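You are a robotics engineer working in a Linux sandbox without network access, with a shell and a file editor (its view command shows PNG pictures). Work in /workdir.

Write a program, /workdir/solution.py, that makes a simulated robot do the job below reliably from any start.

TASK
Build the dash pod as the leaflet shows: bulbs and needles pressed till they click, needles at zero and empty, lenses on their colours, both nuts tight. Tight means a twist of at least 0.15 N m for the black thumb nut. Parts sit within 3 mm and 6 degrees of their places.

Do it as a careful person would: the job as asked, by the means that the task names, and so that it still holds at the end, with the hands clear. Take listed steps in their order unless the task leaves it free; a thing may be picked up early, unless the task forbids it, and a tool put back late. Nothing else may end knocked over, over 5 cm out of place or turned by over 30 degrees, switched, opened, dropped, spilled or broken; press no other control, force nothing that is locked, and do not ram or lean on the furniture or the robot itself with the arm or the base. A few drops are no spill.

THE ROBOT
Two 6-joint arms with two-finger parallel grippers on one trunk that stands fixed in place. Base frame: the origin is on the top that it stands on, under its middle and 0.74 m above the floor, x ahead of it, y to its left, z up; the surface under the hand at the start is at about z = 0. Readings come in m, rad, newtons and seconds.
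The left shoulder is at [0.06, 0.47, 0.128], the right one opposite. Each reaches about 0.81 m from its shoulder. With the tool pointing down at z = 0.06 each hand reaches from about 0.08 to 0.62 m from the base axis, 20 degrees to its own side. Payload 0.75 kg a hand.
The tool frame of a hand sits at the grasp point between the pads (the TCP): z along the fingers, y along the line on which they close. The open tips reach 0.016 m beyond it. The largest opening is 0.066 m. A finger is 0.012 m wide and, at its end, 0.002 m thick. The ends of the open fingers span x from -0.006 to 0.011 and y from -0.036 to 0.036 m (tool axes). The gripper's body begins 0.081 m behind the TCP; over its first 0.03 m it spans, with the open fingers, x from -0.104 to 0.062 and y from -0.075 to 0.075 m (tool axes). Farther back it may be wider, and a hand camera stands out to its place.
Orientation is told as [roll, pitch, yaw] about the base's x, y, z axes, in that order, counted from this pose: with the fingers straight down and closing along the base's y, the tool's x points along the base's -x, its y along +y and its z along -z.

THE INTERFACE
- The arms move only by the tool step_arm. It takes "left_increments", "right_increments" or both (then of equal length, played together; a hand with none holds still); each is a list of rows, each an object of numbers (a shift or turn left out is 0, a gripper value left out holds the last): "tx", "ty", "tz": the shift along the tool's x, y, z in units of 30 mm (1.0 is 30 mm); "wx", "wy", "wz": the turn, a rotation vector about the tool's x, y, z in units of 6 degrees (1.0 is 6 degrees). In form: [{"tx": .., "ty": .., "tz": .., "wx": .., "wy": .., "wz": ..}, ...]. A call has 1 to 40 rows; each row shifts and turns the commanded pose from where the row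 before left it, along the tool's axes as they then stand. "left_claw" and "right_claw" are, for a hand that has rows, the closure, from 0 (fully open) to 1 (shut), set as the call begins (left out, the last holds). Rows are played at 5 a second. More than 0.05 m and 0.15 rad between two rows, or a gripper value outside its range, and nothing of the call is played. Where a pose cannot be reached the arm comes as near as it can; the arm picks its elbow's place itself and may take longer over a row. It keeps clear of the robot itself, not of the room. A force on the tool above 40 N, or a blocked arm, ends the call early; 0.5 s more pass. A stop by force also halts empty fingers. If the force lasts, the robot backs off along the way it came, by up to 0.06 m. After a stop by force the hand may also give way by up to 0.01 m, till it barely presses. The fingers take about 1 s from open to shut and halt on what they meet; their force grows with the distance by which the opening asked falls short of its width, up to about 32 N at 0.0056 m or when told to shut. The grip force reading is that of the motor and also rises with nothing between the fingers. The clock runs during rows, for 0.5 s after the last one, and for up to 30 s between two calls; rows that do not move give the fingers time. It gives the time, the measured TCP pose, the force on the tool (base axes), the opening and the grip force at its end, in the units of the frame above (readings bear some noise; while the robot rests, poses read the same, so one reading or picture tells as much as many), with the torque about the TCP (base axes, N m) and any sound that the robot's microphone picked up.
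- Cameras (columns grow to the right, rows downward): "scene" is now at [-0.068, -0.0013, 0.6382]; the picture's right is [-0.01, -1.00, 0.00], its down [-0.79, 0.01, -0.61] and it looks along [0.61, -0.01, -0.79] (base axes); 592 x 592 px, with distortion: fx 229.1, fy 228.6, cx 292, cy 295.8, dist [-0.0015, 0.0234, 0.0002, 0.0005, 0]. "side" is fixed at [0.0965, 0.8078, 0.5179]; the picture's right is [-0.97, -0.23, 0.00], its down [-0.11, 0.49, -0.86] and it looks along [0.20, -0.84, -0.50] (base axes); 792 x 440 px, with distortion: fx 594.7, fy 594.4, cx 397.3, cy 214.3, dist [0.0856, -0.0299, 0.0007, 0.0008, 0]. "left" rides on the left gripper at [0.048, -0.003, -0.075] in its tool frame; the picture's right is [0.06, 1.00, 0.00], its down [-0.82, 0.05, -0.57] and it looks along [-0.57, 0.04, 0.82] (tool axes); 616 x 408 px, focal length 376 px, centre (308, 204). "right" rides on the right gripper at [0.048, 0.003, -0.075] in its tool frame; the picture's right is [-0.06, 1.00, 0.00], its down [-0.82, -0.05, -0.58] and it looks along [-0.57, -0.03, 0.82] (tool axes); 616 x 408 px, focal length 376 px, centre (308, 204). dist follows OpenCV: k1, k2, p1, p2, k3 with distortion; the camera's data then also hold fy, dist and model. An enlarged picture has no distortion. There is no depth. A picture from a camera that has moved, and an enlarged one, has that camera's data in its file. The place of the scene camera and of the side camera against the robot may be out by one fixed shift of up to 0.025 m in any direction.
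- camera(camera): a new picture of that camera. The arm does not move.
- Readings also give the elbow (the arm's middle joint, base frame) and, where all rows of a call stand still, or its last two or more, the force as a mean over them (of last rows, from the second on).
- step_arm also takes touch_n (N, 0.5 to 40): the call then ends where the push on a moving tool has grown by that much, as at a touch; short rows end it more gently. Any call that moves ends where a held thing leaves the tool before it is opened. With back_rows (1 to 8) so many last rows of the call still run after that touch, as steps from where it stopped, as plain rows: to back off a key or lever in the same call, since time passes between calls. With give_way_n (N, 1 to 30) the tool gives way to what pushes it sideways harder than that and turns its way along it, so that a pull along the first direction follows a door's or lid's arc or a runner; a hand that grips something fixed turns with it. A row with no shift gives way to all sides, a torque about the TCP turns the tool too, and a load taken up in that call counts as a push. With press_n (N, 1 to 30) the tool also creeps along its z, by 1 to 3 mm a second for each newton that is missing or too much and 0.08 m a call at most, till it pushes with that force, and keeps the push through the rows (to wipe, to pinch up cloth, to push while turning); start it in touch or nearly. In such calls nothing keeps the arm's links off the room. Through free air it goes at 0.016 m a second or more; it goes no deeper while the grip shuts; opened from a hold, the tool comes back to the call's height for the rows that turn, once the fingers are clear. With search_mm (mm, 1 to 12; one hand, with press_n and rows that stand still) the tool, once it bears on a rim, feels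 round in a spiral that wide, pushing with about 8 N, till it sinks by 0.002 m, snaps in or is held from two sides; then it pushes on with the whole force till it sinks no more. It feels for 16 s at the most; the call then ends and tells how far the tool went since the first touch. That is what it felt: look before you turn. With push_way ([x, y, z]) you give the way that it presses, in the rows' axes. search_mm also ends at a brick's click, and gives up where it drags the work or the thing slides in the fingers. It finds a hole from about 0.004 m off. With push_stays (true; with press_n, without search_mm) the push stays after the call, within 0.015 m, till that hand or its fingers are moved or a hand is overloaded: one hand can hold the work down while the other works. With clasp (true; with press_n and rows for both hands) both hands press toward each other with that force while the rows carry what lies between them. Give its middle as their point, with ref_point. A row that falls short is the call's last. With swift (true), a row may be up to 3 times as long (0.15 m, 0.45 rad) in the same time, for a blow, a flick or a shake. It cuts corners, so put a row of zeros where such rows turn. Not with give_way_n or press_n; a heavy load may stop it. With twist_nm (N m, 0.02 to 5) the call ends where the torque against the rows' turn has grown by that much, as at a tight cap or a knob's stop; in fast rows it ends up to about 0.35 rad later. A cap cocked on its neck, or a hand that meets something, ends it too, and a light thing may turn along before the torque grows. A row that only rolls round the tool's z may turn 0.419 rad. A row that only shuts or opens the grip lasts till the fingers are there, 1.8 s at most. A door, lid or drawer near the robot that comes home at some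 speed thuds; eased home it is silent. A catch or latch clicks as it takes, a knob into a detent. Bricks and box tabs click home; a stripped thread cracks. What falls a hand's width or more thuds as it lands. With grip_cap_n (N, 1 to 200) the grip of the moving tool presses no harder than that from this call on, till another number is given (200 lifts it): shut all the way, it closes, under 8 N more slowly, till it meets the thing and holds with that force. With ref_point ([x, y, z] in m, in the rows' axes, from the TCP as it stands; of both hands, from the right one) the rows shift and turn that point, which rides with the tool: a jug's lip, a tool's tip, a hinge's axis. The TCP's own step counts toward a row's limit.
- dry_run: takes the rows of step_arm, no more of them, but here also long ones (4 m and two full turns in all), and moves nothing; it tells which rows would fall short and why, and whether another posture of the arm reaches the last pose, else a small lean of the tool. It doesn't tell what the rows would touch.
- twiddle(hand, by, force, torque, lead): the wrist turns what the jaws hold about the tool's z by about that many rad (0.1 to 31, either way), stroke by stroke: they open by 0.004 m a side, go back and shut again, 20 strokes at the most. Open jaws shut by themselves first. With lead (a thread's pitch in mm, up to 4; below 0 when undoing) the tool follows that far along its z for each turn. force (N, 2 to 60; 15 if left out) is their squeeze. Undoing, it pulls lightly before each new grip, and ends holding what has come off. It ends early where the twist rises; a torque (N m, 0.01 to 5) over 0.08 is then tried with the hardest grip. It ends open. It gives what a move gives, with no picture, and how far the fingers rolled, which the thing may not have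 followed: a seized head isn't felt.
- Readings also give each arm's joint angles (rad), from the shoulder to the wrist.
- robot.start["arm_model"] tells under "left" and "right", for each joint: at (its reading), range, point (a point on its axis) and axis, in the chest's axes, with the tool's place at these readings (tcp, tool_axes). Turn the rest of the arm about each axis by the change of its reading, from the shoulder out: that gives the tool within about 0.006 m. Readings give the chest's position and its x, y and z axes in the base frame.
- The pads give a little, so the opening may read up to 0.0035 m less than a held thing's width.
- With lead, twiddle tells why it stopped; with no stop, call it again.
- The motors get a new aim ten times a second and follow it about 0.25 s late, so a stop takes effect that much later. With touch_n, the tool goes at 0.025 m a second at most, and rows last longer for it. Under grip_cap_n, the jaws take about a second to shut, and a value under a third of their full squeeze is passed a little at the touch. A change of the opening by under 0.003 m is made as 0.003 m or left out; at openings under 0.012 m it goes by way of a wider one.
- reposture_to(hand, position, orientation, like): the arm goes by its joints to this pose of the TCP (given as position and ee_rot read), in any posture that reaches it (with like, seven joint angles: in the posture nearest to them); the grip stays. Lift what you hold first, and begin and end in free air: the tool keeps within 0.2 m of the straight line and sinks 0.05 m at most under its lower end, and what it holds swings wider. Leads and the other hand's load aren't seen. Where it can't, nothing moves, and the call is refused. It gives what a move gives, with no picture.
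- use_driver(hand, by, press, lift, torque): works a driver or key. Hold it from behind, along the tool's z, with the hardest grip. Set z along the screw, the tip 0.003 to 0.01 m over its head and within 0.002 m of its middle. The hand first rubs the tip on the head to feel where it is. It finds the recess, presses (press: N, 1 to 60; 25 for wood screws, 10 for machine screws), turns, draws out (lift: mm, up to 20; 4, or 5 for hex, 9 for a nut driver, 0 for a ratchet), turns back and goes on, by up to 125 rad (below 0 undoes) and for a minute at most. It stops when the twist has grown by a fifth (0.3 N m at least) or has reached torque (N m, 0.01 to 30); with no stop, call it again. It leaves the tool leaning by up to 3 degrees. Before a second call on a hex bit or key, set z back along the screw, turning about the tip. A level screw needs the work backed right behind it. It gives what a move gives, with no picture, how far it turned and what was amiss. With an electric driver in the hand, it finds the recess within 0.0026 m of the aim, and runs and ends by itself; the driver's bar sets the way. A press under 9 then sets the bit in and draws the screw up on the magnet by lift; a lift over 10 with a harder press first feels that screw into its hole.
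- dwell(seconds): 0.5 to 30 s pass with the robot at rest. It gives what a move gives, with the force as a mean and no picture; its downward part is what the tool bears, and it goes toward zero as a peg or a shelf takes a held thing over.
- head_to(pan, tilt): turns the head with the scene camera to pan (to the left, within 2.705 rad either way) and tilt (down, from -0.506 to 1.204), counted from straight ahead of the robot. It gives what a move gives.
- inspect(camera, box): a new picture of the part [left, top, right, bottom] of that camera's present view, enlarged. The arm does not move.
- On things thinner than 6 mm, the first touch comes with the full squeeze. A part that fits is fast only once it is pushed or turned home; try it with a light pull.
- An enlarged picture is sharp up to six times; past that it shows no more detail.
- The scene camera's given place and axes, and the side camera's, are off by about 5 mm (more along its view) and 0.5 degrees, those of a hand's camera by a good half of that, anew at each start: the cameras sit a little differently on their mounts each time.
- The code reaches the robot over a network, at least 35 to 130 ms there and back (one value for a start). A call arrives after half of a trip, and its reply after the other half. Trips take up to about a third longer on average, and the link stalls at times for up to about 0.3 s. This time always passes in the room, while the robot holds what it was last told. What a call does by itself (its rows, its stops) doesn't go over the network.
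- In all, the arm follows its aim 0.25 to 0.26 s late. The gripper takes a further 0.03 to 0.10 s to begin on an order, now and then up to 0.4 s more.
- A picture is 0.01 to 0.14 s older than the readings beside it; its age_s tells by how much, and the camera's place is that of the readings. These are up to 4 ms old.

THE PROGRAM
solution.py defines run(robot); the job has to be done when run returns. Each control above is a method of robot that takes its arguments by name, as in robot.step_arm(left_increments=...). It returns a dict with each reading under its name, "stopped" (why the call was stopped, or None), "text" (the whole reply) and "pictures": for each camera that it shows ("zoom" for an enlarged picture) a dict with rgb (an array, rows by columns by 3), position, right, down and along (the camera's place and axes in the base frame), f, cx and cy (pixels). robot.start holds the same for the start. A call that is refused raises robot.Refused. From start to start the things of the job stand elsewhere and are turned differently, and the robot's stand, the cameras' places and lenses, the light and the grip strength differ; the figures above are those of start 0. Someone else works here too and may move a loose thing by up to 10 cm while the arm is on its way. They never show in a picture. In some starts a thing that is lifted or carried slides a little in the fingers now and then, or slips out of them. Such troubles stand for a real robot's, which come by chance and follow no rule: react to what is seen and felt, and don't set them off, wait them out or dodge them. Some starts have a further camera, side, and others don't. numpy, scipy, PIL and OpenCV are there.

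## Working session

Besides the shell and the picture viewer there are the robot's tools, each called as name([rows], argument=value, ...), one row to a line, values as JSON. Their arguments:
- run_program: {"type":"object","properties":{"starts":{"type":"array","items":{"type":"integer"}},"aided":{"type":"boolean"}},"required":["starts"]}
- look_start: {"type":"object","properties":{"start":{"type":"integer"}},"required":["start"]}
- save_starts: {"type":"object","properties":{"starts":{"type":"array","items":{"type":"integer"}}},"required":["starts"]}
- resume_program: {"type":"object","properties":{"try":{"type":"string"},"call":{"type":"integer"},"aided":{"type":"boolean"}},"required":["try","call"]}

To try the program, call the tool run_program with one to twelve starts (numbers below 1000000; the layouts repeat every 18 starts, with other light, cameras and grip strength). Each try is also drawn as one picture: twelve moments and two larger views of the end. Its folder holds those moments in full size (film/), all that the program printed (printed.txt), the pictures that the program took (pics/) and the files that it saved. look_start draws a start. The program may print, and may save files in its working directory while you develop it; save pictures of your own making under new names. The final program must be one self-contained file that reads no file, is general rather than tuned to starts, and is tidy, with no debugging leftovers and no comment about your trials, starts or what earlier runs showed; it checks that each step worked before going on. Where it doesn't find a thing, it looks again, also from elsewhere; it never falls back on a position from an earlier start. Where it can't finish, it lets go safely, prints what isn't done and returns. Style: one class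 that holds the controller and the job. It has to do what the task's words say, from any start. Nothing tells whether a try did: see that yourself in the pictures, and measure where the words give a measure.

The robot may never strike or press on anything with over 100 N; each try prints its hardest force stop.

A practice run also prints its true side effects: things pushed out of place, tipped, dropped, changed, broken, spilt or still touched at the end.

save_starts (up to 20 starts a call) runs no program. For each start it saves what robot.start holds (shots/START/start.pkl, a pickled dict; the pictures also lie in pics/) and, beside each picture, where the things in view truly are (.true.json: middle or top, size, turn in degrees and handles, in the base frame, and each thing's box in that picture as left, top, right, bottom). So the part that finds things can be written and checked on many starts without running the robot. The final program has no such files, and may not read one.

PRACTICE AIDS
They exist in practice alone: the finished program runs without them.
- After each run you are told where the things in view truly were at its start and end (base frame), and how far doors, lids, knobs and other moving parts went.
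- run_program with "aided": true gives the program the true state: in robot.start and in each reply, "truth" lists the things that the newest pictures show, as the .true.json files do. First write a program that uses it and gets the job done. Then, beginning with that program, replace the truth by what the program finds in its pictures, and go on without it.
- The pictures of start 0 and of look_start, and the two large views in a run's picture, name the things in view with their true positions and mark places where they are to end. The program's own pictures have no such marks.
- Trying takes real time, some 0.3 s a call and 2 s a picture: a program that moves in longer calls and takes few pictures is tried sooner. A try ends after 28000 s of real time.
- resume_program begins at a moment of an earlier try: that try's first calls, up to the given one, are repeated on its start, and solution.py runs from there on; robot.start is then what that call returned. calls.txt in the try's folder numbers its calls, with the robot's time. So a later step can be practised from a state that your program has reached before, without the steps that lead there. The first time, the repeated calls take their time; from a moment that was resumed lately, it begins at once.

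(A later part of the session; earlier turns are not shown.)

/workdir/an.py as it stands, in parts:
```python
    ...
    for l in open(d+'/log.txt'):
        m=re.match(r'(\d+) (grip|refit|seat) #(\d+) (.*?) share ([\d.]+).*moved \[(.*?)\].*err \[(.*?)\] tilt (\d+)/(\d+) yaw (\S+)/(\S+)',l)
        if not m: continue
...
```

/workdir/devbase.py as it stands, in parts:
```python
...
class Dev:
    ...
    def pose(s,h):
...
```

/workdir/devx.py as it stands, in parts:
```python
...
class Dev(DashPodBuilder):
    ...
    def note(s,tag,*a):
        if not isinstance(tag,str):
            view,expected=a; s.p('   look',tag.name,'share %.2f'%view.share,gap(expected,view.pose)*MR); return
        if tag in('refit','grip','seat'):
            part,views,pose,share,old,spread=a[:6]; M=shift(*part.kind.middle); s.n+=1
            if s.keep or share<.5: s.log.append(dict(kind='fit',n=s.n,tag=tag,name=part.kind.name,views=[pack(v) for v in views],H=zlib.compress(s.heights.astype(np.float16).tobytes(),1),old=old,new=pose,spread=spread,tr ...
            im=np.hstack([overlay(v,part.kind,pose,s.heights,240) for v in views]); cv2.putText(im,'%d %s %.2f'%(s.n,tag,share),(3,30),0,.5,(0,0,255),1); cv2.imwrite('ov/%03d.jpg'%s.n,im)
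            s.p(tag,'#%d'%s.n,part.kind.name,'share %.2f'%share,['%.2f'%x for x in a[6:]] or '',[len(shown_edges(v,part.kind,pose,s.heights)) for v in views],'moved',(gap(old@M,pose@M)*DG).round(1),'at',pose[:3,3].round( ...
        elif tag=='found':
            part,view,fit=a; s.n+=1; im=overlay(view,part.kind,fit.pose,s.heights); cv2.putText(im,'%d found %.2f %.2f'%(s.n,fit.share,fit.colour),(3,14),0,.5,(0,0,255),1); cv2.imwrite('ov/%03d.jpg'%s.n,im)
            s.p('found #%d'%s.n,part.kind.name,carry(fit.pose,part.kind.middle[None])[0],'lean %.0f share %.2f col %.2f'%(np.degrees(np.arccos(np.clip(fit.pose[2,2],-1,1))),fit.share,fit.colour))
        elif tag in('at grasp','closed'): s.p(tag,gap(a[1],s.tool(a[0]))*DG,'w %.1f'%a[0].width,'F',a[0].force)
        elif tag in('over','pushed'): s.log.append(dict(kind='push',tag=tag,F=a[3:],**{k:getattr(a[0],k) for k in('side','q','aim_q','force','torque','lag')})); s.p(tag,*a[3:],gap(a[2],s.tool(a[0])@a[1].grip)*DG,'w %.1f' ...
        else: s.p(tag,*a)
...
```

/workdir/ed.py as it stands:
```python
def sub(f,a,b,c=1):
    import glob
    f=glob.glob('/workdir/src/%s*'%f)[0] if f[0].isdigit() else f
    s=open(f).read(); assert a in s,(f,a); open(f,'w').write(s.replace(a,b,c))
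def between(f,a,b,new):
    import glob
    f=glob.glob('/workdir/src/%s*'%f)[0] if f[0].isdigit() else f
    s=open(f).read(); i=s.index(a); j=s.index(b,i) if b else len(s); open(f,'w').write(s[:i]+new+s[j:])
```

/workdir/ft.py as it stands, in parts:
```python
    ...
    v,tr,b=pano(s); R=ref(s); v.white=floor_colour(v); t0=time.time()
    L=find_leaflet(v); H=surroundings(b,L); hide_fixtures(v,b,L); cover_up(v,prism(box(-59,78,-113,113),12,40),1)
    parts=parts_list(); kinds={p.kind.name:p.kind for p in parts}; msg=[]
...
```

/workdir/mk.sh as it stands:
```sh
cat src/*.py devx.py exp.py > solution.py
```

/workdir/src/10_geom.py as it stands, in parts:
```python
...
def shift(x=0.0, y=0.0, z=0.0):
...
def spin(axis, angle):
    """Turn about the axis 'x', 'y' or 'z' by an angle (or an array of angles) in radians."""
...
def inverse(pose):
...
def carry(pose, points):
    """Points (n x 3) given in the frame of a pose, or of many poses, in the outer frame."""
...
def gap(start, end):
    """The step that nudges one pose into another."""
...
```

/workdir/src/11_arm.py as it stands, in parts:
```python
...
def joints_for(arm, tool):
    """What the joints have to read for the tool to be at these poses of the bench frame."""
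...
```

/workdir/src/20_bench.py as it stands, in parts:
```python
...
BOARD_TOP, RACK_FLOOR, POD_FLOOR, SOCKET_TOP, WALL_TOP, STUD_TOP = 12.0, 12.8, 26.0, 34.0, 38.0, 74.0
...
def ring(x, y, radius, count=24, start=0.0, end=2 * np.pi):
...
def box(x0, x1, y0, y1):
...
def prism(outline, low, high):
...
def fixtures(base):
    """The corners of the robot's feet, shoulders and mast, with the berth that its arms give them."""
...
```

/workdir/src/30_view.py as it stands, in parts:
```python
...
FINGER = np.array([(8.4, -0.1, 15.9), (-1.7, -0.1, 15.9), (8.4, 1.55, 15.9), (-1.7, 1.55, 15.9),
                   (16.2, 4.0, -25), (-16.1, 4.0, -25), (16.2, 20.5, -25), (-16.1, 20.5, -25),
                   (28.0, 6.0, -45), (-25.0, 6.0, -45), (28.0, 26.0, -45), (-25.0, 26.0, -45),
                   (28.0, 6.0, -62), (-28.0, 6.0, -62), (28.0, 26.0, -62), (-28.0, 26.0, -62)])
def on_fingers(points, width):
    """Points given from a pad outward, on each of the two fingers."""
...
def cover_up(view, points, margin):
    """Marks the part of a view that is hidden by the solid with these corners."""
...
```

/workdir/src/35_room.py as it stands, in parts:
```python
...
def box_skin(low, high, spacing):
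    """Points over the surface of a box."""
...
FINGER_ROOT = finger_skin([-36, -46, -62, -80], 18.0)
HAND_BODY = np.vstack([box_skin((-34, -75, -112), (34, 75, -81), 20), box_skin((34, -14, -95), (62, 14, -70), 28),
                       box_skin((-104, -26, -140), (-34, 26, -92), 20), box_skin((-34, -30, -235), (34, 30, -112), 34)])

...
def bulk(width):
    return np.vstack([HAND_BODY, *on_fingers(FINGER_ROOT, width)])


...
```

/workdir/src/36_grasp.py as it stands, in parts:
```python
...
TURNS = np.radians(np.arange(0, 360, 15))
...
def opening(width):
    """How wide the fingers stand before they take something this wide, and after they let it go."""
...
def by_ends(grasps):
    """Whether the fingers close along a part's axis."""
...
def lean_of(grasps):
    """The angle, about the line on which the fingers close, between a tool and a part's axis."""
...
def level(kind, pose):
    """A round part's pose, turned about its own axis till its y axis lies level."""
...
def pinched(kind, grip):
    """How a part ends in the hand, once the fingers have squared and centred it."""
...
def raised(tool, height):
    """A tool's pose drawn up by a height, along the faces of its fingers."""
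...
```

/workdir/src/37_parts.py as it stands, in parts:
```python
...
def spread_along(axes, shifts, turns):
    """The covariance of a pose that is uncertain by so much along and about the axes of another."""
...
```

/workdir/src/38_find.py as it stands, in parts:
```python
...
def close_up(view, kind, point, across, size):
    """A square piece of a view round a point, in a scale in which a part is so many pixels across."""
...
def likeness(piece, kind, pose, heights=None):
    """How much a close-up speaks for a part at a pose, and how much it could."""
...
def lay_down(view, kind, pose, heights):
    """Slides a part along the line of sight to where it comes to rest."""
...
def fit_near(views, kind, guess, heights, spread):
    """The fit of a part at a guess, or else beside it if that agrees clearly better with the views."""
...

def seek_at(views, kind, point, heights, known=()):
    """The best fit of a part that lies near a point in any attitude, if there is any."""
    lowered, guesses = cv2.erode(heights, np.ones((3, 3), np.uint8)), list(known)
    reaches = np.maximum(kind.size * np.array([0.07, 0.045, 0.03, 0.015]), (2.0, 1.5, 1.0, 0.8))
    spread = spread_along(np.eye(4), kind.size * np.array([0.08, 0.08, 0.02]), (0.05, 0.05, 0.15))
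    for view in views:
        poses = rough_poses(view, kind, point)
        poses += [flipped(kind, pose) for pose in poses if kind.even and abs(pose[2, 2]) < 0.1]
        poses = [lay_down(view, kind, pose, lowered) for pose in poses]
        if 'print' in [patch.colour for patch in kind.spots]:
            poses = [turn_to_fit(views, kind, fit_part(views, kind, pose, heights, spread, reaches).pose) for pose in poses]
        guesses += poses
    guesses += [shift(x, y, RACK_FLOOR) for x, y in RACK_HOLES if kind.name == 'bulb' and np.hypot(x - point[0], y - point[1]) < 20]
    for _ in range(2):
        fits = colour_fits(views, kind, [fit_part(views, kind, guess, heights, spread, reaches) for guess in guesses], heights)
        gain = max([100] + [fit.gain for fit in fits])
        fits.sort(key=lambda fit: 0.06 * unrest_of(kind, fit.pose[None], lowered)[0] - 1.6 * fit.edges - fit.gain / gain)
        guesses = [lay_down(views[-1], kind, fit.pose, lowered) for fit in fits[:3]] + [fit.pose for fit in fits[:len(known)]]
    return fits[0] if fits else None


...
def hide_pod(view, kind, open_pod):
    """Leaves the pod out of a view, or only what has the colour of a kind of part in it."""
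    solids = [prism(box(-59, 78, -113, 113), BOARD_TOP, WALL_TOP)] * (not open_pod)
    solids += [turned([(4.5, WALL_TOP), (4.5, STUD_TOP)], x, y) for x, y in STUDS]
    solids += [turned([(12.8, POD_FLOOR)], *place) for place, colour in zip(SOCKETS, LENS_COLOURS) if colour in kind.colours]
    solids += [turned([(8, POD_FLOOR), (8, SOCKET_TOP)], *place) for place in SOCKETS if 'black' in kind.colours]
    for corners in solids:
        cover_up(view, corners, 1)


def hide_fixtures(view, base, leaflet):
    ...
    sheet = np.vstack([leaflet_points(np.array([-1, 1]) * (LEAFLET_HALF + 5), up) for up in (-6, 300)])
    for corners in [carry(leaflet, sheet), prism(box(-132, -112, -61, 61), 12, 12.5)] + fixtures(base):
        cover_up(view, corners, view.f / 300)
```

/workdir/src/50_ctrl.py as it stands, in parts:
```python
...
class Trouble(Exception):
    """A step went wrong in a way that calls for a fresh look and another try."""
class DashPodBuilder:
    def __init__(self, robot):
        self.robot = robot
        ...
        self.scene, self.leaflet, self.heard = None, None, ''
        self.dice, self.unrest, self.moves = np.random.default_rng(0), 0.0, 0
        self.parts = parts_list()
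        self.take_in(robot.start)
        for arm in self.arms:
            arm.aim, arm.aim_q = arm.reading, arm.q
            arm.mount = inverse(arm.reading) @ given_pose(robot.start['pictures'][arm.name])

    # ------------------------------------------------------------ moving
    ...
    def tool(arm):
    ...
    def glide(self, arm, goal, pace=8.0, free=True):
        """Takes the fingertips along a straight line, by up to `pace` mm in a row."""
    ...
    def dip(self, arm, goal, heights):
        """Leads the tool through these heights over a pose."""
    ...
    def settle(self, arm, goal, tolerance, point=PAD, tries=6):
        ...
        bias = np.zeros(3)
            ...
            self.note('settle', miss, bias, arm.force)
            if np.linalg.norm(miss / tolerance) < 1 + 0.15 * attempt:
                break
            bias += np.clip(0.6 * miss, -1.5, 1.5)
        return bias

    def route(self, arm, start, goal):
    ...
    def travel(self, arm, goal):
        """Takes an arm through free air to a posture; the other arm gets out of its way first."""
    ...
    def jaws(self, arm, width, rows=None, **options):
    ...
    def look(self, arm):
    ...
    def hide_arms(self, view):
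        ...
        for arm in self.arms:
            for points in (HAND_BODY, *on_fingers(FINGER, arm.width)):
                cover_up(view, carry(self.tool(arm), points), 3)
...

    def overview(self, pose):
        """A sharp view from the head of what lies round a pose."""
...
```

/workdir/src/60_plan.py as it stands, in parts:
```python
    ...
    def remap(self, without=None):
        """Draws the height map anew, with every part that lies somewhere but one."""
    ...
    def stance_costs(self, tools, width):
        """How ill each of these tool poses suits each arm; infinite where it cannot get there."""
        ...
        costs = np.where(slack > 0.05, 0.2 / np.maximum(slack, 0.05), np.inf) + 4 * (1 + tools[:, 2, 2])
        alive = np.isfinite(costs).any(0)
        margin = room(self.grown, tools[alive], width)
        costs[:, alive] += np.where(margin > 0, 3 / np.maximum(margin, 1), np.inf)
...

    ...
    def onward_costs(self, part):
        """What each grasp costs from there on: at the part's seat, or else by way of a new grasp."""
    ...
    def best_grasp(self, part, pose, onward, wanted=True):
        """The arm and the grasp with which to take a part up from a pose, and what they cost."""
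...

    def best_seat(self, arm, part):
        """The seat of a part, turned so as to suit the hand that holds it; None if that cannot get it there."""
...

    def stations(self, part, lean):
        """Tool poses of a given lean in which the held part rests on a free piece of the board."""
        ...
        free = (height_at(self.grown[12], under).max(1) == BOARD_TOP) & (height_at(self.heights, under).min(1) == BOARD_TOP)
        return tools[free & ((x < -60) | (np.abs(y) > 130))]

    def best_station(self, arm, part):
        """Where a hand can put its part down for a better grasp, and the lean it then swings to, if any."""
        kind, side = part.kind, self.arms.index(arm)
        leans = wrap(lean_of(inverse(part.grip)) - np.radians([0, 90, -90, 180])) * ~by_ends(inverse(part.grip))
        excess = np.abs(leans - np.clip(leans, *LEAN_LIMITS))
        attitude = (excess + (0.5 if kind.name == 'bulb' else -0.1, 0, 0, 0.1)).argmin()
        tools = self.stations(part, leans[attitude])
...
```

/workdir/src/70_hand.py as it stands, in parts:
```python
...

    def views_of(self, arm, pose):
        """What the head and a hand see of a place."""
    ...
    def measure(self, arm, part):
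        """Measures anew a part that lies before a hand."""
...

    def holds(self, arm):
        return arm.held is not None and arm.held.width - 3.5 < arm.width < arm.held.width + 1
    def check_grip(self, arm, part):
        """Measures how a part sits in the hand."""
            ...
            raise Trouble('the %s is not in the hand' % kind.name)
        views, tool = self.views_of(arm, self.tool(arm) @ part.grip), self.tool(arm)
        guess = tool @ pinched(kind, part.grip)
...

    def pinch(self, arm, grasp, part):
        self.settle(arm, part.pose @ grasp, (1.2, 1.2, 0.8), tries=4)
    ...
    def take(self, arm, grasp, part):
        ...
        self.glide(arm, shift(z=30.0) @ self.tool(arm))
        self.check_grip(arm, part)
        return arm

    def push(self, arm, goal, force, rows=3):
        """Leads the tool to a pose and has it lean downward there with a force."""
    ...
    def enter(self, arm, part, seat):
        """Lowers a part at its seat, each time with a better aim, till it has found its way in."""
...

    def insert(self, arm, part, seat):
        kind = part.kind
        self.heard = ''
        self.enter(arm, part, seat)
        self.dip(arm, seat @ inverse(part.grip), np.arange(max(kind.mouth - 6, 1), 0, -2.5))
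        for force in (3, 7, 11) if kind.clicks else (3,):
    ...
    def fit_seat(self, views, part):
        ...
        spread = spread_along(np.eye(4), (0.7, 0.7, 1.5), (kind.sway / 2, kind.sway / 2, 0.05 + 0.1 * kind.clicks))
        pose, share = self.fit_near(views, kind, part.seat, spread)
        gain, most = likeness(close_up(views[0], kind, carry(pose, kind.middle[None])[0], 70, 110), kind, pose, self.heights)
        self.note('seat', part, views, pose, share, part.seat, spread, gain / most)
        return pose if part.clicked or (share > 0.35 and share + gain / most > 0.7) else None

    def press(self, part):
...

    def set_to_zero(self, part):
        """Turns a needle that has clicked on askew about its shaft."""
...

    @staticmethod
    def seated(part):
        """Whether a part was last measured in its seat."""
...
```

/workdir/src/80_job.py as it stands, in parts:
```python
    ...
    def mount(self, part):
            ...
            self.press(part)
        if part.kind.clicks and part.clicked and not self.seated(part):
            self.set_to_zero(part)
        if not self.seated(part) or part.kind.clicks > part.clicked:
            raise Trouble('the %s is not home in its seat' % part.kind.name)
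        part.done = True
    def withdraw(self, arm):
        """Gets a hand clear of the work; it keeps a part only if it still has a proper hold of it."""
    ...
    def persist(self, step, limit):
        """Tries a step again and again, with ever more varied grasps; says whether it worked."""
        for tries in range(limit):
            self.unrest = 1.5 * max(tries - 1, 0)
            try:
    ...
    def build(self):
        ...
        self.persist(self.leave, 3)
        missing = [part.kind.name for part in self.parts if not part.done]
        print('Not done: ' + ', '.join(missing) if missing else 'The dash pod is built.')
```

```bash
cd /workdir && cat > t.py <<'E'
from ed import *
sub('38',"def seek_at(views, kind, point, heights, known=()):","def seek_at(views, kind, point, heights):")
sub('38',"np.uint8)), list(known)","np.uint8)), []")
sub('38',"guesses = [lay_down(views[-1], kind, fit.pose, lowered) for fit in fits[:3]] + [fit.pose for fit in fits[:len(known)]]","guesses = [lay_down(views[0], kind, fit.pose, lowered) for fit in fits[:3]]")
sub('38','''    """Leaves the pod out of a view, or only what has the colour of a kind of part in it."""
    solids = [prism(box(-59, 78, -113, 113), BOARD_TOP, WALL_TOP)] * (not open_pod)
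''','''    """Leaves the pod and its label out of a view, or only what has the colour of a kind of part in it."""
    solids = [] if open_pod else [prism(box(-59, 78, -113, 113), BOARD_TOP, WALL_TOP), prism(box(-132, -112, -61, 61), 12, 12.5)]
''')
sub('38',"[carry(leaflet, sheet), prism(box(-132, -112, -61, 61), 12, 12.5)] + fixtures(base)","[carry(leaflet, sheet)] + fixtures(base)")
sub('35','''HAND_BODY = np.vstack([box_skin((-34, -75, -112), (34, 75, -81), 20), box_skin((34, -14, -95), (62, 14, -70), 28),
                       box_skin((-104, -26, -140), (-34, 26, -92), 20), box_skin((-34, -30, -235), (34, 30, -112), 34)])''',
'''HAND_BODY = [box_skin((-34, -75, -112), (34, 75, -81), 20), box_skin((34, -14, -95), (62, 14, -70), 28),
             box_skin((-104, -26, -140), (-34, 26, -92), 20), box_skin((-34, -30, -235), (34, 30, -112), 34)]''')
sub('35',"np.vstack([HAND_BODY, *on_fingers(FINGER_ROOT, width)])","np.vstack(HAND_BODY + on_fingers(FINGER_ROOT, width))")
sub('50',"for points in (HAND_BODY, *on_fingers(FINGER, arm.width)):","for points in HAND_BODY + on_fingers(FINGER, arm.width) + on_fingers(FINGER_ROOT, arm.width):")
sub('50','''            if np.linalg.norm(miss / tolerance) < 1 + 0.15 * attempt:
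                break
''','''            if np.linalg.norm(miss / tolerance) < 1 + 0.15 * attempt:
                break
            if miss[2] < (-4.2 if attempt else -8):
                raise Trouble('something is in the way of the %s hand' % arm.name)
''')
sub('50',"self.dice, self.unrest, self.moves = np.random.default_rng(0), 0.0, 0","self.dice, self.unrest, self.moves, self.shunned = np.random.default_rng(0), 0.0, 0, []")
sub('60','''        alive = np.isfinite(costs).any(0)
''','''        for tool in self.shunned:
            alike = (tools[:, :3, :3] * tool[:3, :3]).sum((1, 2)) - 3
            costs += 4 * np.exp(5 * alike) * (np.linalg.norm(tools[:, :3, 3] - tool[:3, 3], axis=1) < 45)
        alive = np.isfinite(costs).any(0)
''')
between('60','    def best_seat','    def stations','''    def way_to(self, part, onward):
        """The cost of taking a part, the arm and the grasp; if it is hemmed in, the hand stands a little aside."""
        for aside in (0.0, 2.5, 5.0):
            plans = []
            for x, y in ring(0, 0, aside, 8 if aside else 1)[:-1]:
                arm, grasp, cost = self.best_grasp(part, shift(x, y) @ part.pose, onward)
                plans.append((cost + 10 * aside, arm, inverse(part.pose) @ shift(x, y) @ part.pose @ grasp))
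            plan = min(plans, key=lambda entry: entry[0])
            if np.isfinite(plan[0]):
                break
        return plan

    def seat_costs(self, arm, part, seats, heights):
        """How ill it suits a hand to let its part go in each of these seats, or at some heights over them."""
        tools = seats @ inverse(part.grip)
        return np.min([self.stance_costs(shift(z=height) @ tools, opening(part.width))[int(arm.side < 0)] + 3 * height
                       for height in heights], 0)

    def best_seat(self, arm, part):
        """The seat of a part, turned so as to suit the hand that holds it; None if that cannot get it there."""
        seats = part.seat @ spin('z', TURNS if part.kind.round else TURNS[:1])
        costs = self.seat_costs(arm, part, seats, (0.0, 1.5))
        if np.isfinite(costs).any() and (part.kind.name != 'nut' or part.grip[2, 2] < -0.995):
            return seats[costs.argmin()]
        return None

''')
sub('60',"kind, side = part.kind, self.arms.index(arm)","kind, side = part.kind, int(arm.side < 0)")
sub('60',"attitude = (excess + (0.5 if kind.name == 'bulb' else -0.1, 0, 0, 0.1)).argmin()","attitude = (np.maximum(excess, 0.25) + (kind.name == 'bulb', 0.01, 0.01, 0.02)).argmin()")
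between('70','    def views_of','    def holds','''    def measure(self, arm, part, far=None):
        """Measures anew a part that lies before a hand; `far` is a view from the head with no hand in the way."""
        kind = part.kind
        self.remap(part)
        views = [far or self.overview(part.pose), self.look(arm)]
        spread = spread_along(np.eye(4), (3, 3, 1), (kind.sway, kind.sway, 0.15))
        fit = fit_near(views, kind, part.pose, self.heights, spread)
        if min(fit.share, fit.last) < 0.6:
            other = seek_at(views, kind, carry(part.pose, kind.middle[None])[0], self.heights)
            other = fit_near(views, kind, other.pose, self.heights, spread) if other and other.good else fit
            fit = other if other.share > fit.share + 0.12 else fit
        self.note('refit', part, views, fit, part.pose, spread)
        if min(fit.share, fit.last) < 0.33:
            raise Trouble('the %s is not where it was' % kind.name)
        part.pose = fit.pose

''')
between('70',"        views, tool = self.views_of",'    def pinch','''        views, tool = [self.overview(self.tool(arm) @ part.grip), self.look(arm)], self.tool(arm)
        guess = tool @ pinched(kind, part.grip)
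        axes = tool @ spin('y', -lean_of(inverse(part.grip)))
        spread = spread_along(axes, (2.0, 0.3, 2.0), (0.02, 2 * kind.sway, 0.1))
        fit = fit_near(views, kind, guess, self.heights, spread)
        self.note('grip', part, views, fit, guess, spread)
        if fit.last < 0.33:
            raise Trouble('the %s sits askew in the hand' % kind.name)
        part.grip = inverse(tool) @ fit.pose

    def check_aim(self, arm, part, seat):
        """Measures how a part sits in the hand and makes sure that it can still get to its seat that way."""
        self.check_grip(arm, part)
        if not np.isfinite(self.seat_costs(arm, part, seat[None], (0.0, 1.5, 3.5))).all():
            raise Trouble('the %s has slid in the hand' % part.kind.name)

    def plan_pick(self, part):
        """The arm and the grasp for a part; of several loose parts that are alike, it becomes the handiest."""
        self.remap(part)
        onward, plans = self.onward_costs(part), []
        for other in self.parts:
            loose = other.kind is part.kind and not (other.done or other.clicked or part.clicked)
            if other.pose is not None and (loose or other is part):
                self.remap(other)
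                other.pose = level(other.kind, other.pose)
                cost, arm, grasp = self.way_to(other, onward)
                urgent = (other is part and self.moves > 0) or np.all(np.abs(other.pose[:2, 3]) < (60, 95))
                plans.append((cost - 100 * urgent, arm, grasp, other))
        cost, arm, grasp, other = min(plans, key=lambda plan: plan[0])
        self.note('grasp', part.kind.name, arm.name, 'lean %.0f cost %.1f' % (np.degrees(lean_of(grasp)), cost), 'ENDS' * int(by_ends(grasp)))
        part.pose, other.pose = other.pose, part.pose
        self.remap()
        if not np.isfinite(cost):
            raise Trouble('no grasp was found for the %s' % part.kind.name)
        return arm, grasp

    def reach_for(self, part):
        """Brings open fingers close over a part; gives the arm and the grasp."""
        for _ in range(3):
            arm, grasp = self.plan_pick(part)
            planned, part.width = part.pose, part.kind.length if by_ends(grasp) else part.kind.width
            far = self.overview(planned)
            self.jaws(arm, opening(part.width))
            self.travel(arm, joints_for(arm, raised(planned @ grasp, 34.0)))
            self.measure(arm, part, far)
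            if np.linalg.norm(gap(planned, part.pose) * (1, 1, 1, 20, 20, 20)) < 4:
                break
        else:
            raise Trouble('the %s does not lie still' % part.kind.name)
        self.glide(arm, raised(part.pose @ grasp, 24.0))
        self.glide(arm, raised(part.pose @ grasp, 7.0), 5)
        self.measure(arm, part)
        return arm, grasp

''')
sub('70','''        self.check_grip(arm, part)
        self.glide(arm, shift(z=kind.clear + 7) @ seat @ inverse(part.grip), 5)
        self.check_grip(arm, part)
''','''        self.check_aim(arm, part, seat)
        self.glide(arm, shift(z=kind.clear + 7) @ seat @ inverse(part.grip), 5)
        self.check_aim(arm, part, seat)
''')
sub('70','''            self.check_grip(arm, part)
            heights = kind.mouth''','''            self.check_aim(arm, part, seat)
            heights = kind.mouth''')
sub('70','''    def insert(self, arm, part, seat):
        kind = part.kind
        self.heard = ''
        self.enter(arm, part, seat)
''','''    def set_to_zero(self, arm, part, seat):
        """Turns a needle that is on its spindle, but not yet fast, till it is seen to point at zero."""
        for _ in range(4):
            self.check_grip(arm, part)
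            miss = gap(self.tool(arm) @ part.grip, seat)
            if abs(miss[5]) < np.radians(2):
                return
            self.dip(arm, seat @ inverse(part.grip), [-miss[2]] * 3)
        raise Trouble('the %s does not come to zero' % part.kind.name)

    def insert(self, arm, part, seat):
        """Puts the held part into its seat, presses it there if it has to click, and lets it go."""
        kind = part.kind
        self.heard = ''
        self.enter(arm, part, seat)
        if kind.turns and kind.clicks and 'snap' not in self.heard:
            self.set_to_zero(arm, part, seat)
''')
sub('70','''        pose, share = self.fit_near(views, kind, part.seat, spread)
        gain, most = likeness(close_up(views[0], kind, carry(pose, kind.middle[None])[0], 70, 110), kind, pose, self.heights)
        self.note('seat', part, views, pose, share, part.seat, spread, gain / most)
        return pose if part.clicked or (share > 0.35 and share + gain / most > 0.7) else None
''','''        fit = fit_near(views, kind, part.seat, self.heights, spread)
        self.note('seat', part, views, fit, part.seat, spread)
        return fit.pose if part.clicked or (fit.share > 0.35 and fit.share + fit.colour > 0.7) else None
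''')
between('70','    def set_to_zero(self, part)','    @staticmethod\n    def seated','')
sub('80','''        if part.kind.clicks and part.clicked and not self.seated(part):
            self.set_to_zero(part)
        if not self.seated(part) or part.kind.clicks > part.clicked:
''','''        if not (part.clicked if part.kind.clicks else self.seated(part)):
''')
sub('80','''        for arm in self.arms:
            self.withdraw(arm)
''','''        for arm in self.arms:
            self.shunned.append(self.tool(arm))
            self.withdraw(arm)
''')
sub('80','''        for tries in range(limit):
''','''        self.shunned = []
        for tries in range(limit):
''')
sub('80',"missing = [part.kind.name for part in self.parts if not part.done]","missing = [part.kind.name for part in self.parts if not (part.done and self.seated(part))]")
sub('devx.py',"part,views,pose,share,old,spread=a[:6];","part,views,fit,old,spread=a; pose,share=fit.pose,fit.share;")
sub('devx.py',"'share %.2f'%share,['%.2f'%x for x in a[6:]] or '',","'s%.2f l%.2f c%.2f'%(share,fit.last,fit.colour),")
sub('an.py',r"(.*?) share ([\d.]+)",r"(.*?) s([\d.]+) l")
E
python t.py && sh mk.sh && python ft.py | grep -v "^[0-9]* [0-9.]*s"; grep -n "self.arms.index" src/*
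```

```text
  18 fuel gauge BAD [-0.11 -0.01 -0.23] 11 deg share 0.88 (0.72) colour 0.80 tilt 26 27
  23 bulb BAD [   3.49 -122.61    3.48] 144 deg share 0.40 (0.84) colour 0.85 tilt 90 125
  30 bulb BAD [ -49.54 -162.42    0.  ] 104 deg share 0.49 (0.79) colour 0.71 tilt 90 90
  31 bulb  [-0.02 -0.03 -0.01] 1 deg share 0.73 (0.71) colour 0.30 tilt 0 1
  35 fuel gauge BAD [-1.38 -1.28  1.9 ] 6 deg share 0.90 (0.83) colour 0.81 tilt 22 23
```

```bash
cd /workdir && cat > t.py <<'E'
from ed import *
sub('38','''    solids = [] if open_pod else [prism(box(-59, 78, -113, 113), BOARD_TOP, WALL_TOP), prism(box(-132, -112, -61, 61), 12, 12.5)]
''','''    solids = [prism(box(-59, 78, -113, 113), BOARD_TOP, WALL_TOP)] * (not open_pod)
    solids += [prism(box(-132, -112, -61, 61), BOARD_TOP, BOARD_TOP + 0.5)] * (not open_pod or 'white' in kind.colours)
''')
sub('60',"return tools[free & ((x < -60) | (np.abs(y) > 130))]","return tools[free & ((np.abs(x + 80) < 20) | (np.abs(y) > 130))]")
sub('ft.py',"cover_up(v,prism(box(-59,78,-113,113),12,40),1)","cover_up(v,prism(box(-59,78,-113,113),12,40),1); cover_up(v,prism(box(-132, -112, -61, 61), 12, 12.5),1)")
E
python t.py && sh mk.sh && python ft.py 23 30 | grep -v "^[0-9]* [0-9.]*s"; rm -rf runs/00* runs/01[0-9]*/pics; du -sh runs
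```

```text
2.1G	runs
```

run_program(starts=[57,64,54,55,59,65], aided=true)

```text
start 57: the program ran to its end; ended at 562 s after 349 calls; force stops 1, the hardest at 56 N; side effects: none; picture: runs/031_start57/film.png
truly, at the start (base frame, m): green lamp lens middle [0.345, 0.353, 0.027], turned -5.0 degrees; blue lamp lens middle [0.311, 0.24, 0.027], turned 27.0 degrees; red lamp lens middle [0.307, 0.466, 0.01], turned 2.0 degrees; orange lamp lens middle [0.315, 0.302, 0.027], turned -90.0 degrees; speedometer middle [0.41, 0.283, 0.027], turned -90.0 degrees; fuel gauge middle [0.403, 0.436, 0.027], turned -60.0 degrees; dash pod cover middle [0.447, -0.243, 0.031], turned 4.0 degrees; dash bulb middle [0.256, 0.428, 0.018], turned -86.0 degrees; dash bulb middle [0.201, 0.314, 0.006], turned -154.0 degrees; dash bulb middle [0.215, 0.265, 0.018], turned 45.0 degrees; dash bulb middle [0.25, 0.275, 0.025], turned -90.0 degrees; dash bulb middle [0.224, 0.207, 0.018], turned -23.0 degrees; long needle middle [0.171, 0.017, 0.005], turned -56.0 degrees; short needle middle [0.255, -0.069, 0.017], turned -150.0 degrees; black thumb nut middle [0.255, -0.205, 0.019], turned 11.0 degrees; black thumb nut middle [0.309, -0.183, 0.019], turned -175.0 degrees
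truly, at the end (base frame, m): green lamp lens middle [0.345, 0.353, 0.027], turned -5.0 degrees; blue lamp lens middle [0.311, 0.24, 0.027], turned 27.0 degrees; red lamp lens middle [0.307, 0.466, 0.01], turned 2.0 degrees; orange lamp lens middle [0.315, 0.302, 0.027], turned -90.0 degrees; speedometer middle [0.41, 0.283, 0.027], turned -90.0 degrees; fuel gauge middle [0.403, 0.436, 0.027], turned -60.0 degrees; dash pod cover middle [0.447, -0.243, 0.031], turned 4.0 degrees; dash bulb middle [0.323, 0.073, 0.039], turned -161.0 degrees; dash bulb middle [0.201, 0.314, 0.006], turned -155.0 degrees; dash bulb middle [0.356, 0.073, 0.039], turned -164.0 degrees; dash bulb middle [0.323, 0.107, 0.039], turned -47.0 degrees; dash bulb middle [0.323, 0.039, 0.039], turned 44.0 degrees; long needle middle [0.171, 0.017, 0.005], turned -56.0 degrees; short needle middle [0.255, -0.069, 0.017], turned -150.0 degrees; black thumb nut middle [0.255, -0.205, 0.019], turned 11.0 degrees; black thumb nut middle [0.309, -0.183, 0.019], turned -175.0 degrees
Trouble: the bulb is not in the hand
Trouble: the left arm was stopped: stopped in row 5 (left hand): the force on the tool passed its limit at 56 N (the readings are from after the stop); the commanded pose is now the measured one
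Trouble: the left arm has no free way
Trouble: the left arm has no free way
Trouble: the left arm has no free way
Trouble: the left arm has no free way
Trouble: the left arm has no free way
Trouble: the left arm has no free way
Trouble: the left arm has no free way
Trouble: the left arm has no free way
Trouble: the left arm has no free way
Trouble: the left arm has no free way
Trouble: the left arm has no free way
Trouble: the left arm has no free way
Trouble: the left arm has no free way
Trouble: the left arm has no free way
Not done: bulb, orange lens, red lens, blue lens, green lens, fuel gauge, speedometer, short needle, long needle, cover, nut, nut

start 64: the program ran to its end; ended at 477 s after 363 calls; force stops 0; side effects: none; picture: runs/031_start64/film.png
truly, at the start (base frame, m): green lamp lens middle [0.326, 0.24, 0.027], turned -112.0 degrees; blue lamp lens middle [0.315, 0.15, 0.027], turned -90.0 degrees; red lamp lens middle [0.38, 0.332, 0.027], turned 27.0 degrees; orange lamp lens middle [0.315, 0.202, 0.027], turned -90.0 degrees; speedometer middle [0.43, 0.166, 0.027], turned 51.0 degrees; fuel gauge middle [0.508, 0.283, 0.021], turned -131.0 degrees; dash pod cover middle [0.411, -0.248, 0.034], turned -90.0 degrees; dash bulb middle [0.196, 0.322, 0.006], turned 24.0 degrees; dash bulb middle [0.271, 0.269, 0.018], turned 1.0 degrees; dash bulb middle [0.273, 0.212, 0.018], turned -23.0 degrees; dash bulb middle [0.218, 0.176, 0.018], turned 77.0 degrees; dash bulb middle [0.225, 0.125, 0.018], turned 6.0 degrees; long needle middle [0.186, -0.208, 0.005], turned 97.0 degrees; short needle middle [0.266, -0.195, 0.017], turned 41.0 degrees; black thumb nut middle [0.242, -0.357, 0.019], turned -1.0 degrees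; black thumb nut middle [0.295, -0.33, 0.019], turned -48.0 degrees
truly, at the end (base frame, m): green lamp lens middle [0.326, 0.24, 0.027], turned -112.0 degrees; blue lamp lens middle [0.315, 0.15, 0.027], turned -90.0 degrees; red lamp lens middle [0.38, 0.332, 0.027], turned 27.0 degrees; orange lamp lens middle [0.315, 0.202, 0.027], turned -90.0 degrees; speedometer middle [0.43, 0.166, 0.027], turned 51.0 degrees; fuel gauge middle [0.508, 0.283, 0.021], turned -131.0 degrees; dash pod cover middle [0.411, -0.248, 0.034], turned -90.0 degrees; dash bulb middle [0.196, 0.322, 0.006], turned 24.0 degrees; dash bulb middle [0.272, 0.269, 0.018], turned 1.0 degrees; dash bulb middle [0.3, 0.227, 0.018], turned 154.0 degrees; dash bulb middle [0.323, -0.06, 0.039], turned 59.0 degrees; dash bulb middle [0.356, -0.026, 0.039], turned -92.0 degrees; long needle middle [0.186, -0.208, 0.005], turned 97.0 degrees; short needle middle [0.266, -0.195, 0.017], turned 41.0 degrees; black thumb nut middle [0.242, -0.357, 0.019], turned -1.0 degrees; black thumb nut middle [0.295, -0.33, 0.019], turned -48.0 degrees
Trouble: something is in the way of the right hand
Trouble: something is in the way of the right hand
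Trouble: the left arm has no free way
Trouble: the left arm has no free way
Trouble: the left arm has no free way
Trouble: the left arm has no free way
Trouble: the left arm has no free way
Trouble: the left arm has no free way
Trouble: the left arm has no free way
Trouble: the left arm has no free way
Trouble: the left arm has no free way
Trouble: the left arm has no free way
Trouble: the left arm has no free way
Trouble: the left arm has no free way
Not done: bulb, bulb, bulb, orange lens, red lens, blue lens, green lens, fuel gauge, speedometer, short needle, long needle, cover, nut, nut

start 54: the program ran to its end; ended at 1887 s after 1218 calls; force stops 0; side effects: none; picture: runs/031_start54/film.png
truly, at the start (base frame, m): green lamp lens middle [0.337, 0.254, 0.027], turned -94.0 degrees; blue lamp lens middle [0.315, 0.15, 0.027], turned -90.0 degrees; red lamp lens middle [0.383, 0.328, 0.027], turned 93.0 degrees; orange lamp lens middle [0.315, 0.202, 0.027], turned -90.0 degrees; speedometer middle [0.41, 0.183, 0.027], turned -90.0 degrees; fuel gauge middle [0.457, 0.352, 0.023], turned -56.0 degrees; dash pod cover middle [0.411, -0.248, 0.034], turned -90.0 degrees; dash bulb middle [0.275, 0.292, 0.018], turned 176.0 degrees; dash bulb middle [0.196, 0.265, 0.012], turned 180.0 degrees; dash bulb middle [0.25, 0.215, 0.025], turned -90.0 degrees; dash bulb middle [0.223, 0.147, 0.018], turned 2.0 degrees; dash bulb middle [0.216, 0.093, 0.018], turned 51.0 degrees; long needle middle [0.236, -0.131, 0.017], turned 52.0 degrees; short needle middle [0.255, -0.231, 0.017], turned -90.0 degrees; black thumb nut middle [0.25, -0.285, 0.019], turned -90.0 degrees; black thumb nut middle [0.301, -0.282, 0.019], turned 83.0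 degrees
truly, at the end (base frame, m): green lamp lens middle [0.322, 0.041, 0.041], turned -64.0 degrees; blue lamp lens middle [0.322, 0.007, 0.041], turned 5.0 degrees; red lamp lens middle [0.322, -0.027, 0.041], turned 139.0 degrees; orange lamp lens middle [0.322, -0.061, 0.041], turned -4.0 degrees; speedometer middle [0.375, 0.019, 0.041], turned -90.0 degrees; fuel gauge middle [0.381, -0.063, 0.041], turned -90.0 degrees; dash pod cover middle [0.36, -0.01, 0.06], turned -90.0 degrees; dash bulb middle [0.355, -0.027, 0.039], turned 165.0 degrees; dash bulb middle [0.322, 0.007, 0.039], turned -136.0 degrees; dash bulb middle [0.322, -0.061, 0.039], turned 84.0 degrees; dash bulb middle [0.322, 0.041, 0.039], turned 169.0 degrees; dash bulb middle [0.322, -0.027, 0.039], turned -167.0 degrees; long needle middle [0.369, 0.022, 0.055], turned -89.0 degrees; short needle middle [0.381, -0.056, 0.055], turned -89.0 degrees; black thumb nut middle [0.375, -0.106, 0.072], turned 152.0 degrees; black thumb nut middle [0.375, 0.086, 0.072], turned -88.0 degrees
Trouble: the bulb is not in its seat
Trouble: the bulb is not where it was
Trouble: the bulb is not where it was
Trouble: the bulb is not in its seat
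Trouble: the left arm cannot reach its goal
The dash pod is built.

start 55: the program ran to its end; ended at 1513 s after 939 calls; force stops 0; side effects: none; picture: runs/031_start55/film.png
truly, at the start (base frame, m): green lamp lens middle [0.326, 0.201, 0.027], turned -123.0 degrees; blue lamp lens middle [0.315, 0.1, 0.027], turned -90.0 degrees; red lamp lens middle [0.328, 0.308, 0.015], turned -135.0 degrees; orange lamp lens middle [0.315, 0.152, 0.027], turned -90.0 degrees; speedometer middle [0.44, 0.111, 0.027], turned -140.0 degrees; fuel gauge middle [0.404, 0.311, 0.021], turned -109.0 degrees; dash pod cover middle [0.411, -0.298, 0.034], turned -90.0 degrees; dash bulb middle [0.19, 0.235, 0.006], turned 162.0 degrees; dash bulb middle [0.224, 0.219, 0.018], turned -82.0 degrees; dash bulb middle [0.22, 0.155, 0.018], turned 167.0 degrees; dash bulb middle [0.194, 0.12, 0.006], turned 147.0 degrees; dash bulb middle [0.235, 0.066, 0.018], turned -105.0 degrees; long needle middle [0.217, -0.179, 0.017], turned 140.0 degrees; short needle middle [0.251, -0.283, 0.017], turned -177.0 degrees; black thumb nut middle [0.251, -0.397, 0.019], turned 119.0 degrees; black thumb nut middle [0.326, -0.4, 0.019], turned -128.0 degrees
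truly, at the end (base frame, m): green lamp lens middle [0.323, -0.009, 0.041], turned -22.0 degrees; blue lamp lens middle [0.322, -0.043, 0.041], turned 117.0 degrees; red lamp lens middle [0.322, -0.077, 0.041], turned -37.0 degrees; orange lamp lens middle [0.322, -0.111, 0.041], turned 9.0 degrees; speedometer middle [0.376, -0.031, 0.041], turned -90.0 degrees; fuel gauge middle [0.382, -0.114, 0.041], turned -90.0 degrees; dash pod cover middle [0.36, -0.06, 0.06], turned -90.0 degrees; dash bulb middle [0.322, -0.111, 0.039], turned 132.0 degrees; dash bulb middle [0.323, -0.077, 0.039], turned -162.0 degrees; dash bulb middle [0.356, -0.077, 0.039], turned -90.0 degrees; dash bulb middle [0.323, -0.009, 0.039], turned 166.0 degrees; dash bulb middle [0.323, -0.043, 0.039], turned 148.0 degrees; long needle middle [0.37, -0.029, 0.055], turned -90.0 degrees; short needle middle [0.381, -0.106, 0.055], turned -90.0 degrees; black thumb nut middle [0.375, -0.156, 0.072], turned 168.0 degrees; black thumb nut middle [0.376, 0.036, 0.072], turned 65.0 degrees
The dash pod is built.

start 59: the program ran to its end; ended at 1554 s after 1024 calls; force stops 0; side effects: none; picture: runs/031_start59/film.png
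truly, at the start (base frame, m): green lamp lens middle [0.326, 0.342, 0.027], turned -165.0 degrees; blue lamp lens middle [0.258, 0.214, 0.027], turned -136.0 degrees; red lamp lens middle [0.298, 0.421, 0.01], turned -4.0 degrees; orange lamp lens middle [0.249, 0.276, 0.027], turned 51.0 degrees; speedometer middle [0.343, 0.232, 0.027], turned -172.0 degrees; fuel gauge middle [0.384, 0.362, 0.027], turned -37.0 degrees; dash pod cover middle [0.398, -0.276, 0.032], turned 176.0 degrees; dash bulb middle [0.217, 0.406, 0.006], turned -127.0 degrees; dash bulb middle [0.199, 0.363, 0.018], turned -89.0 degrees; dash bulb middle [0.166, 0.272, 0.018], turned -67.0 degrees; dash bulb middle [0.2, 0.225, 0.025], turned -90.0 degrees; dash bulb middle [0.168, 0.159, 0.018], turned 28.0 degrees; long needle middle [0.171, -0.088, 0.017], turned 118.0 degrees; short needle middle [0.216, -0.113, 0.017], turned -111.0 degrees; black thumb nut middle [0.202, -0.204, 0.019], turned -130.0 degrees; black thumb nut middle [0.255, -0.255, 0.019], turned -90.0 degrees
truly, at the end (base frame, m): green lamp lens middle [0.273, 0.091, 0.041], turned 45.0 degrees; blue lamp lens middle [0.273, 0.057, 0.041], turned -88.0 degrees; red lamp lens middle [0.273, 0.024, 0.041], turned -62.0 degrees; orange lamp lens middle [0.272, -0.011, 0.041], turned -124.0 degrees; speedometer middle [0.326, 0.069, 0.041], turned -91.0 degrees; fuel gauge middle [0.331, -0.013, 0.041], turned -90.0 degrees; dash pod cover middle [0.31, 0.04, 0.06], turned -91.0 degrees; dash bulb middle [0.273, 0.091, 0.039], turned -175.0 degrees; dash bulb middle [0.306, 0.023, 0.039], turned 178.0 degrees; dash bulb middle [0.272, -0.011, 0.039], turned 124.0 degrees; dash bulb middle [0.273, 0.023, 0.039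], turned 12.0 degrees; long needle middle [0.32, 0.072, 0.055], turned -94.0 degrees; short needle middle [0.331, -0.006, 0.055], turned -90.0 degrees; black thumb nut middle [0.326, 0.136, 0.072], turned -130.0 degrees; black thumb nut middle [0.325, -0.056, 0.072], turned 173.0 degrees
Trouble: the bulb does not go into its seat
The dash pod is built.

start 65: the program ran to its end; ended at 359 s after 444 calls; force stops 0; side effects: none; picture: runs/031_start65/film.png
truly, at the start (base frame, m): green lamp lens middle [0.32, 0.392, 0.027], turned -47.0 degrees; blue lamp lens middle [0.315, 0.25, 0.027], turned -90.0 degrees; red lamp lens middle [0.291, 0.467, 0.01], turned 0.0 degrees; orange lamp lens middle [0.357, 0.339, 0.027], turned -175.0 degrees; speedometer middle [0.381, 0.263, 0.027], turned -22.0 degrees; fuel gauge middle [0.505, 0.405, 0.021], turned -93.0 degrees; dash pod cover middle [0.411, -0.148, 0.034], turned -90.0 degrees; dash bulb middle [0.245, 0.433, 0.018], turned -37.0 degrees; dash bulb middle [0.276, 0.377, 0.018], turned -45.0 degrees; dash bulb middle [0.165, 0.35, 0.006], turned 146.0 degrees; dash bulb middle [0.273, 0.311, 0.018], turned 40.0 degrees; dash bulb middle [0.227, 0.277, 0.018], turned 23.0 degrees; long needle middle [0.216, -0.067, 0.017], turned -26.0 degrees; short needle middle [0.277, -0.147, 0.017], turned -162.0 degrees; black thumb nut middle [0.212, -0.184, 0.019], turned -150.0 degrees; black thumb nut middle [0.312, -0.233, 0.019], turned 136.0 degrees
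truly, at the end (base frame, m): green lamp lens middle [0.32, 0.392, 0.027], turned -47.0 degrees; blue lamp lens middle [0.315, 0.25, 0.027], turned -90.0 degrees; red lamp lens middle [0.291, 0.467, 0.01], turned 0.0 degrees; orange lamp lens middle [0.357, 0.339, 0.027], turned -175.0 degrees; speedometer middle [0.381, 0.263, 0.027], turned -22.0 degrees; fuel gauge middle [0.505, 0.405, 0.021], turned -93.0 degrees; dash pod cover middle [0.411, -0.148, 0.034], turned -90.0 degrees; dash bulb middle [0.323, 0.039, 0.039], turned -180.0 degrees; dash bulb middle [0.276, 0.377, 0.018], turned -45.0 degrees; dash bulb middle [0.165, 0.35, 0.006], turned 146.0 degrees; dash bulb middle [0.273, 0.311, 0.018], turned 40.0 degrees; dash bulb middle [0.227, 0.277, 0.018], turned 23.0 degrees; long needle middle [0.216, -0.067, 0.017], turned -26.0 degrees; short needle middle [0.277, -0.147, 0.017], turned -162.0 degrees; black thumb nut middle [0.212, -0.184, 0.019], turned -150.0 degrees; black thumb nut middle [0.312, -0.233, 0.019], turned 136.0 degrees
Trouble: the left arm has no free way
Trouble: the left arm has no free way
Trouble: the left arm has no free way
Trouble: the left arm has no free way
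Trouble: the left arm has no free way
Trouble: the left arm has no free way
Trouble: the left arm has no free way
Trouble: the left arm has no free way
Trouble: the left arm has no free way
Trouble: the left arm has no free way
Trouble: the left arm has no free way
Trouble: the left arm has no free way
Trouble: the left arm has no free way
Trouble: the left arm has no free way
Trouble: the left arm has no free way
Trouble: the left arm has no free way
Trouble: the left arm has no free way
Trouble: the left arm has no free way
Trouble: the left arm has no free way
Trouble: the left arm has no free way
Not done: bulb, bulb, bulb, bulb, orange lens, red lens, blue lens, green lens, fuel gauge, speedometer, short needle, long needle, cover, nut, nut
```

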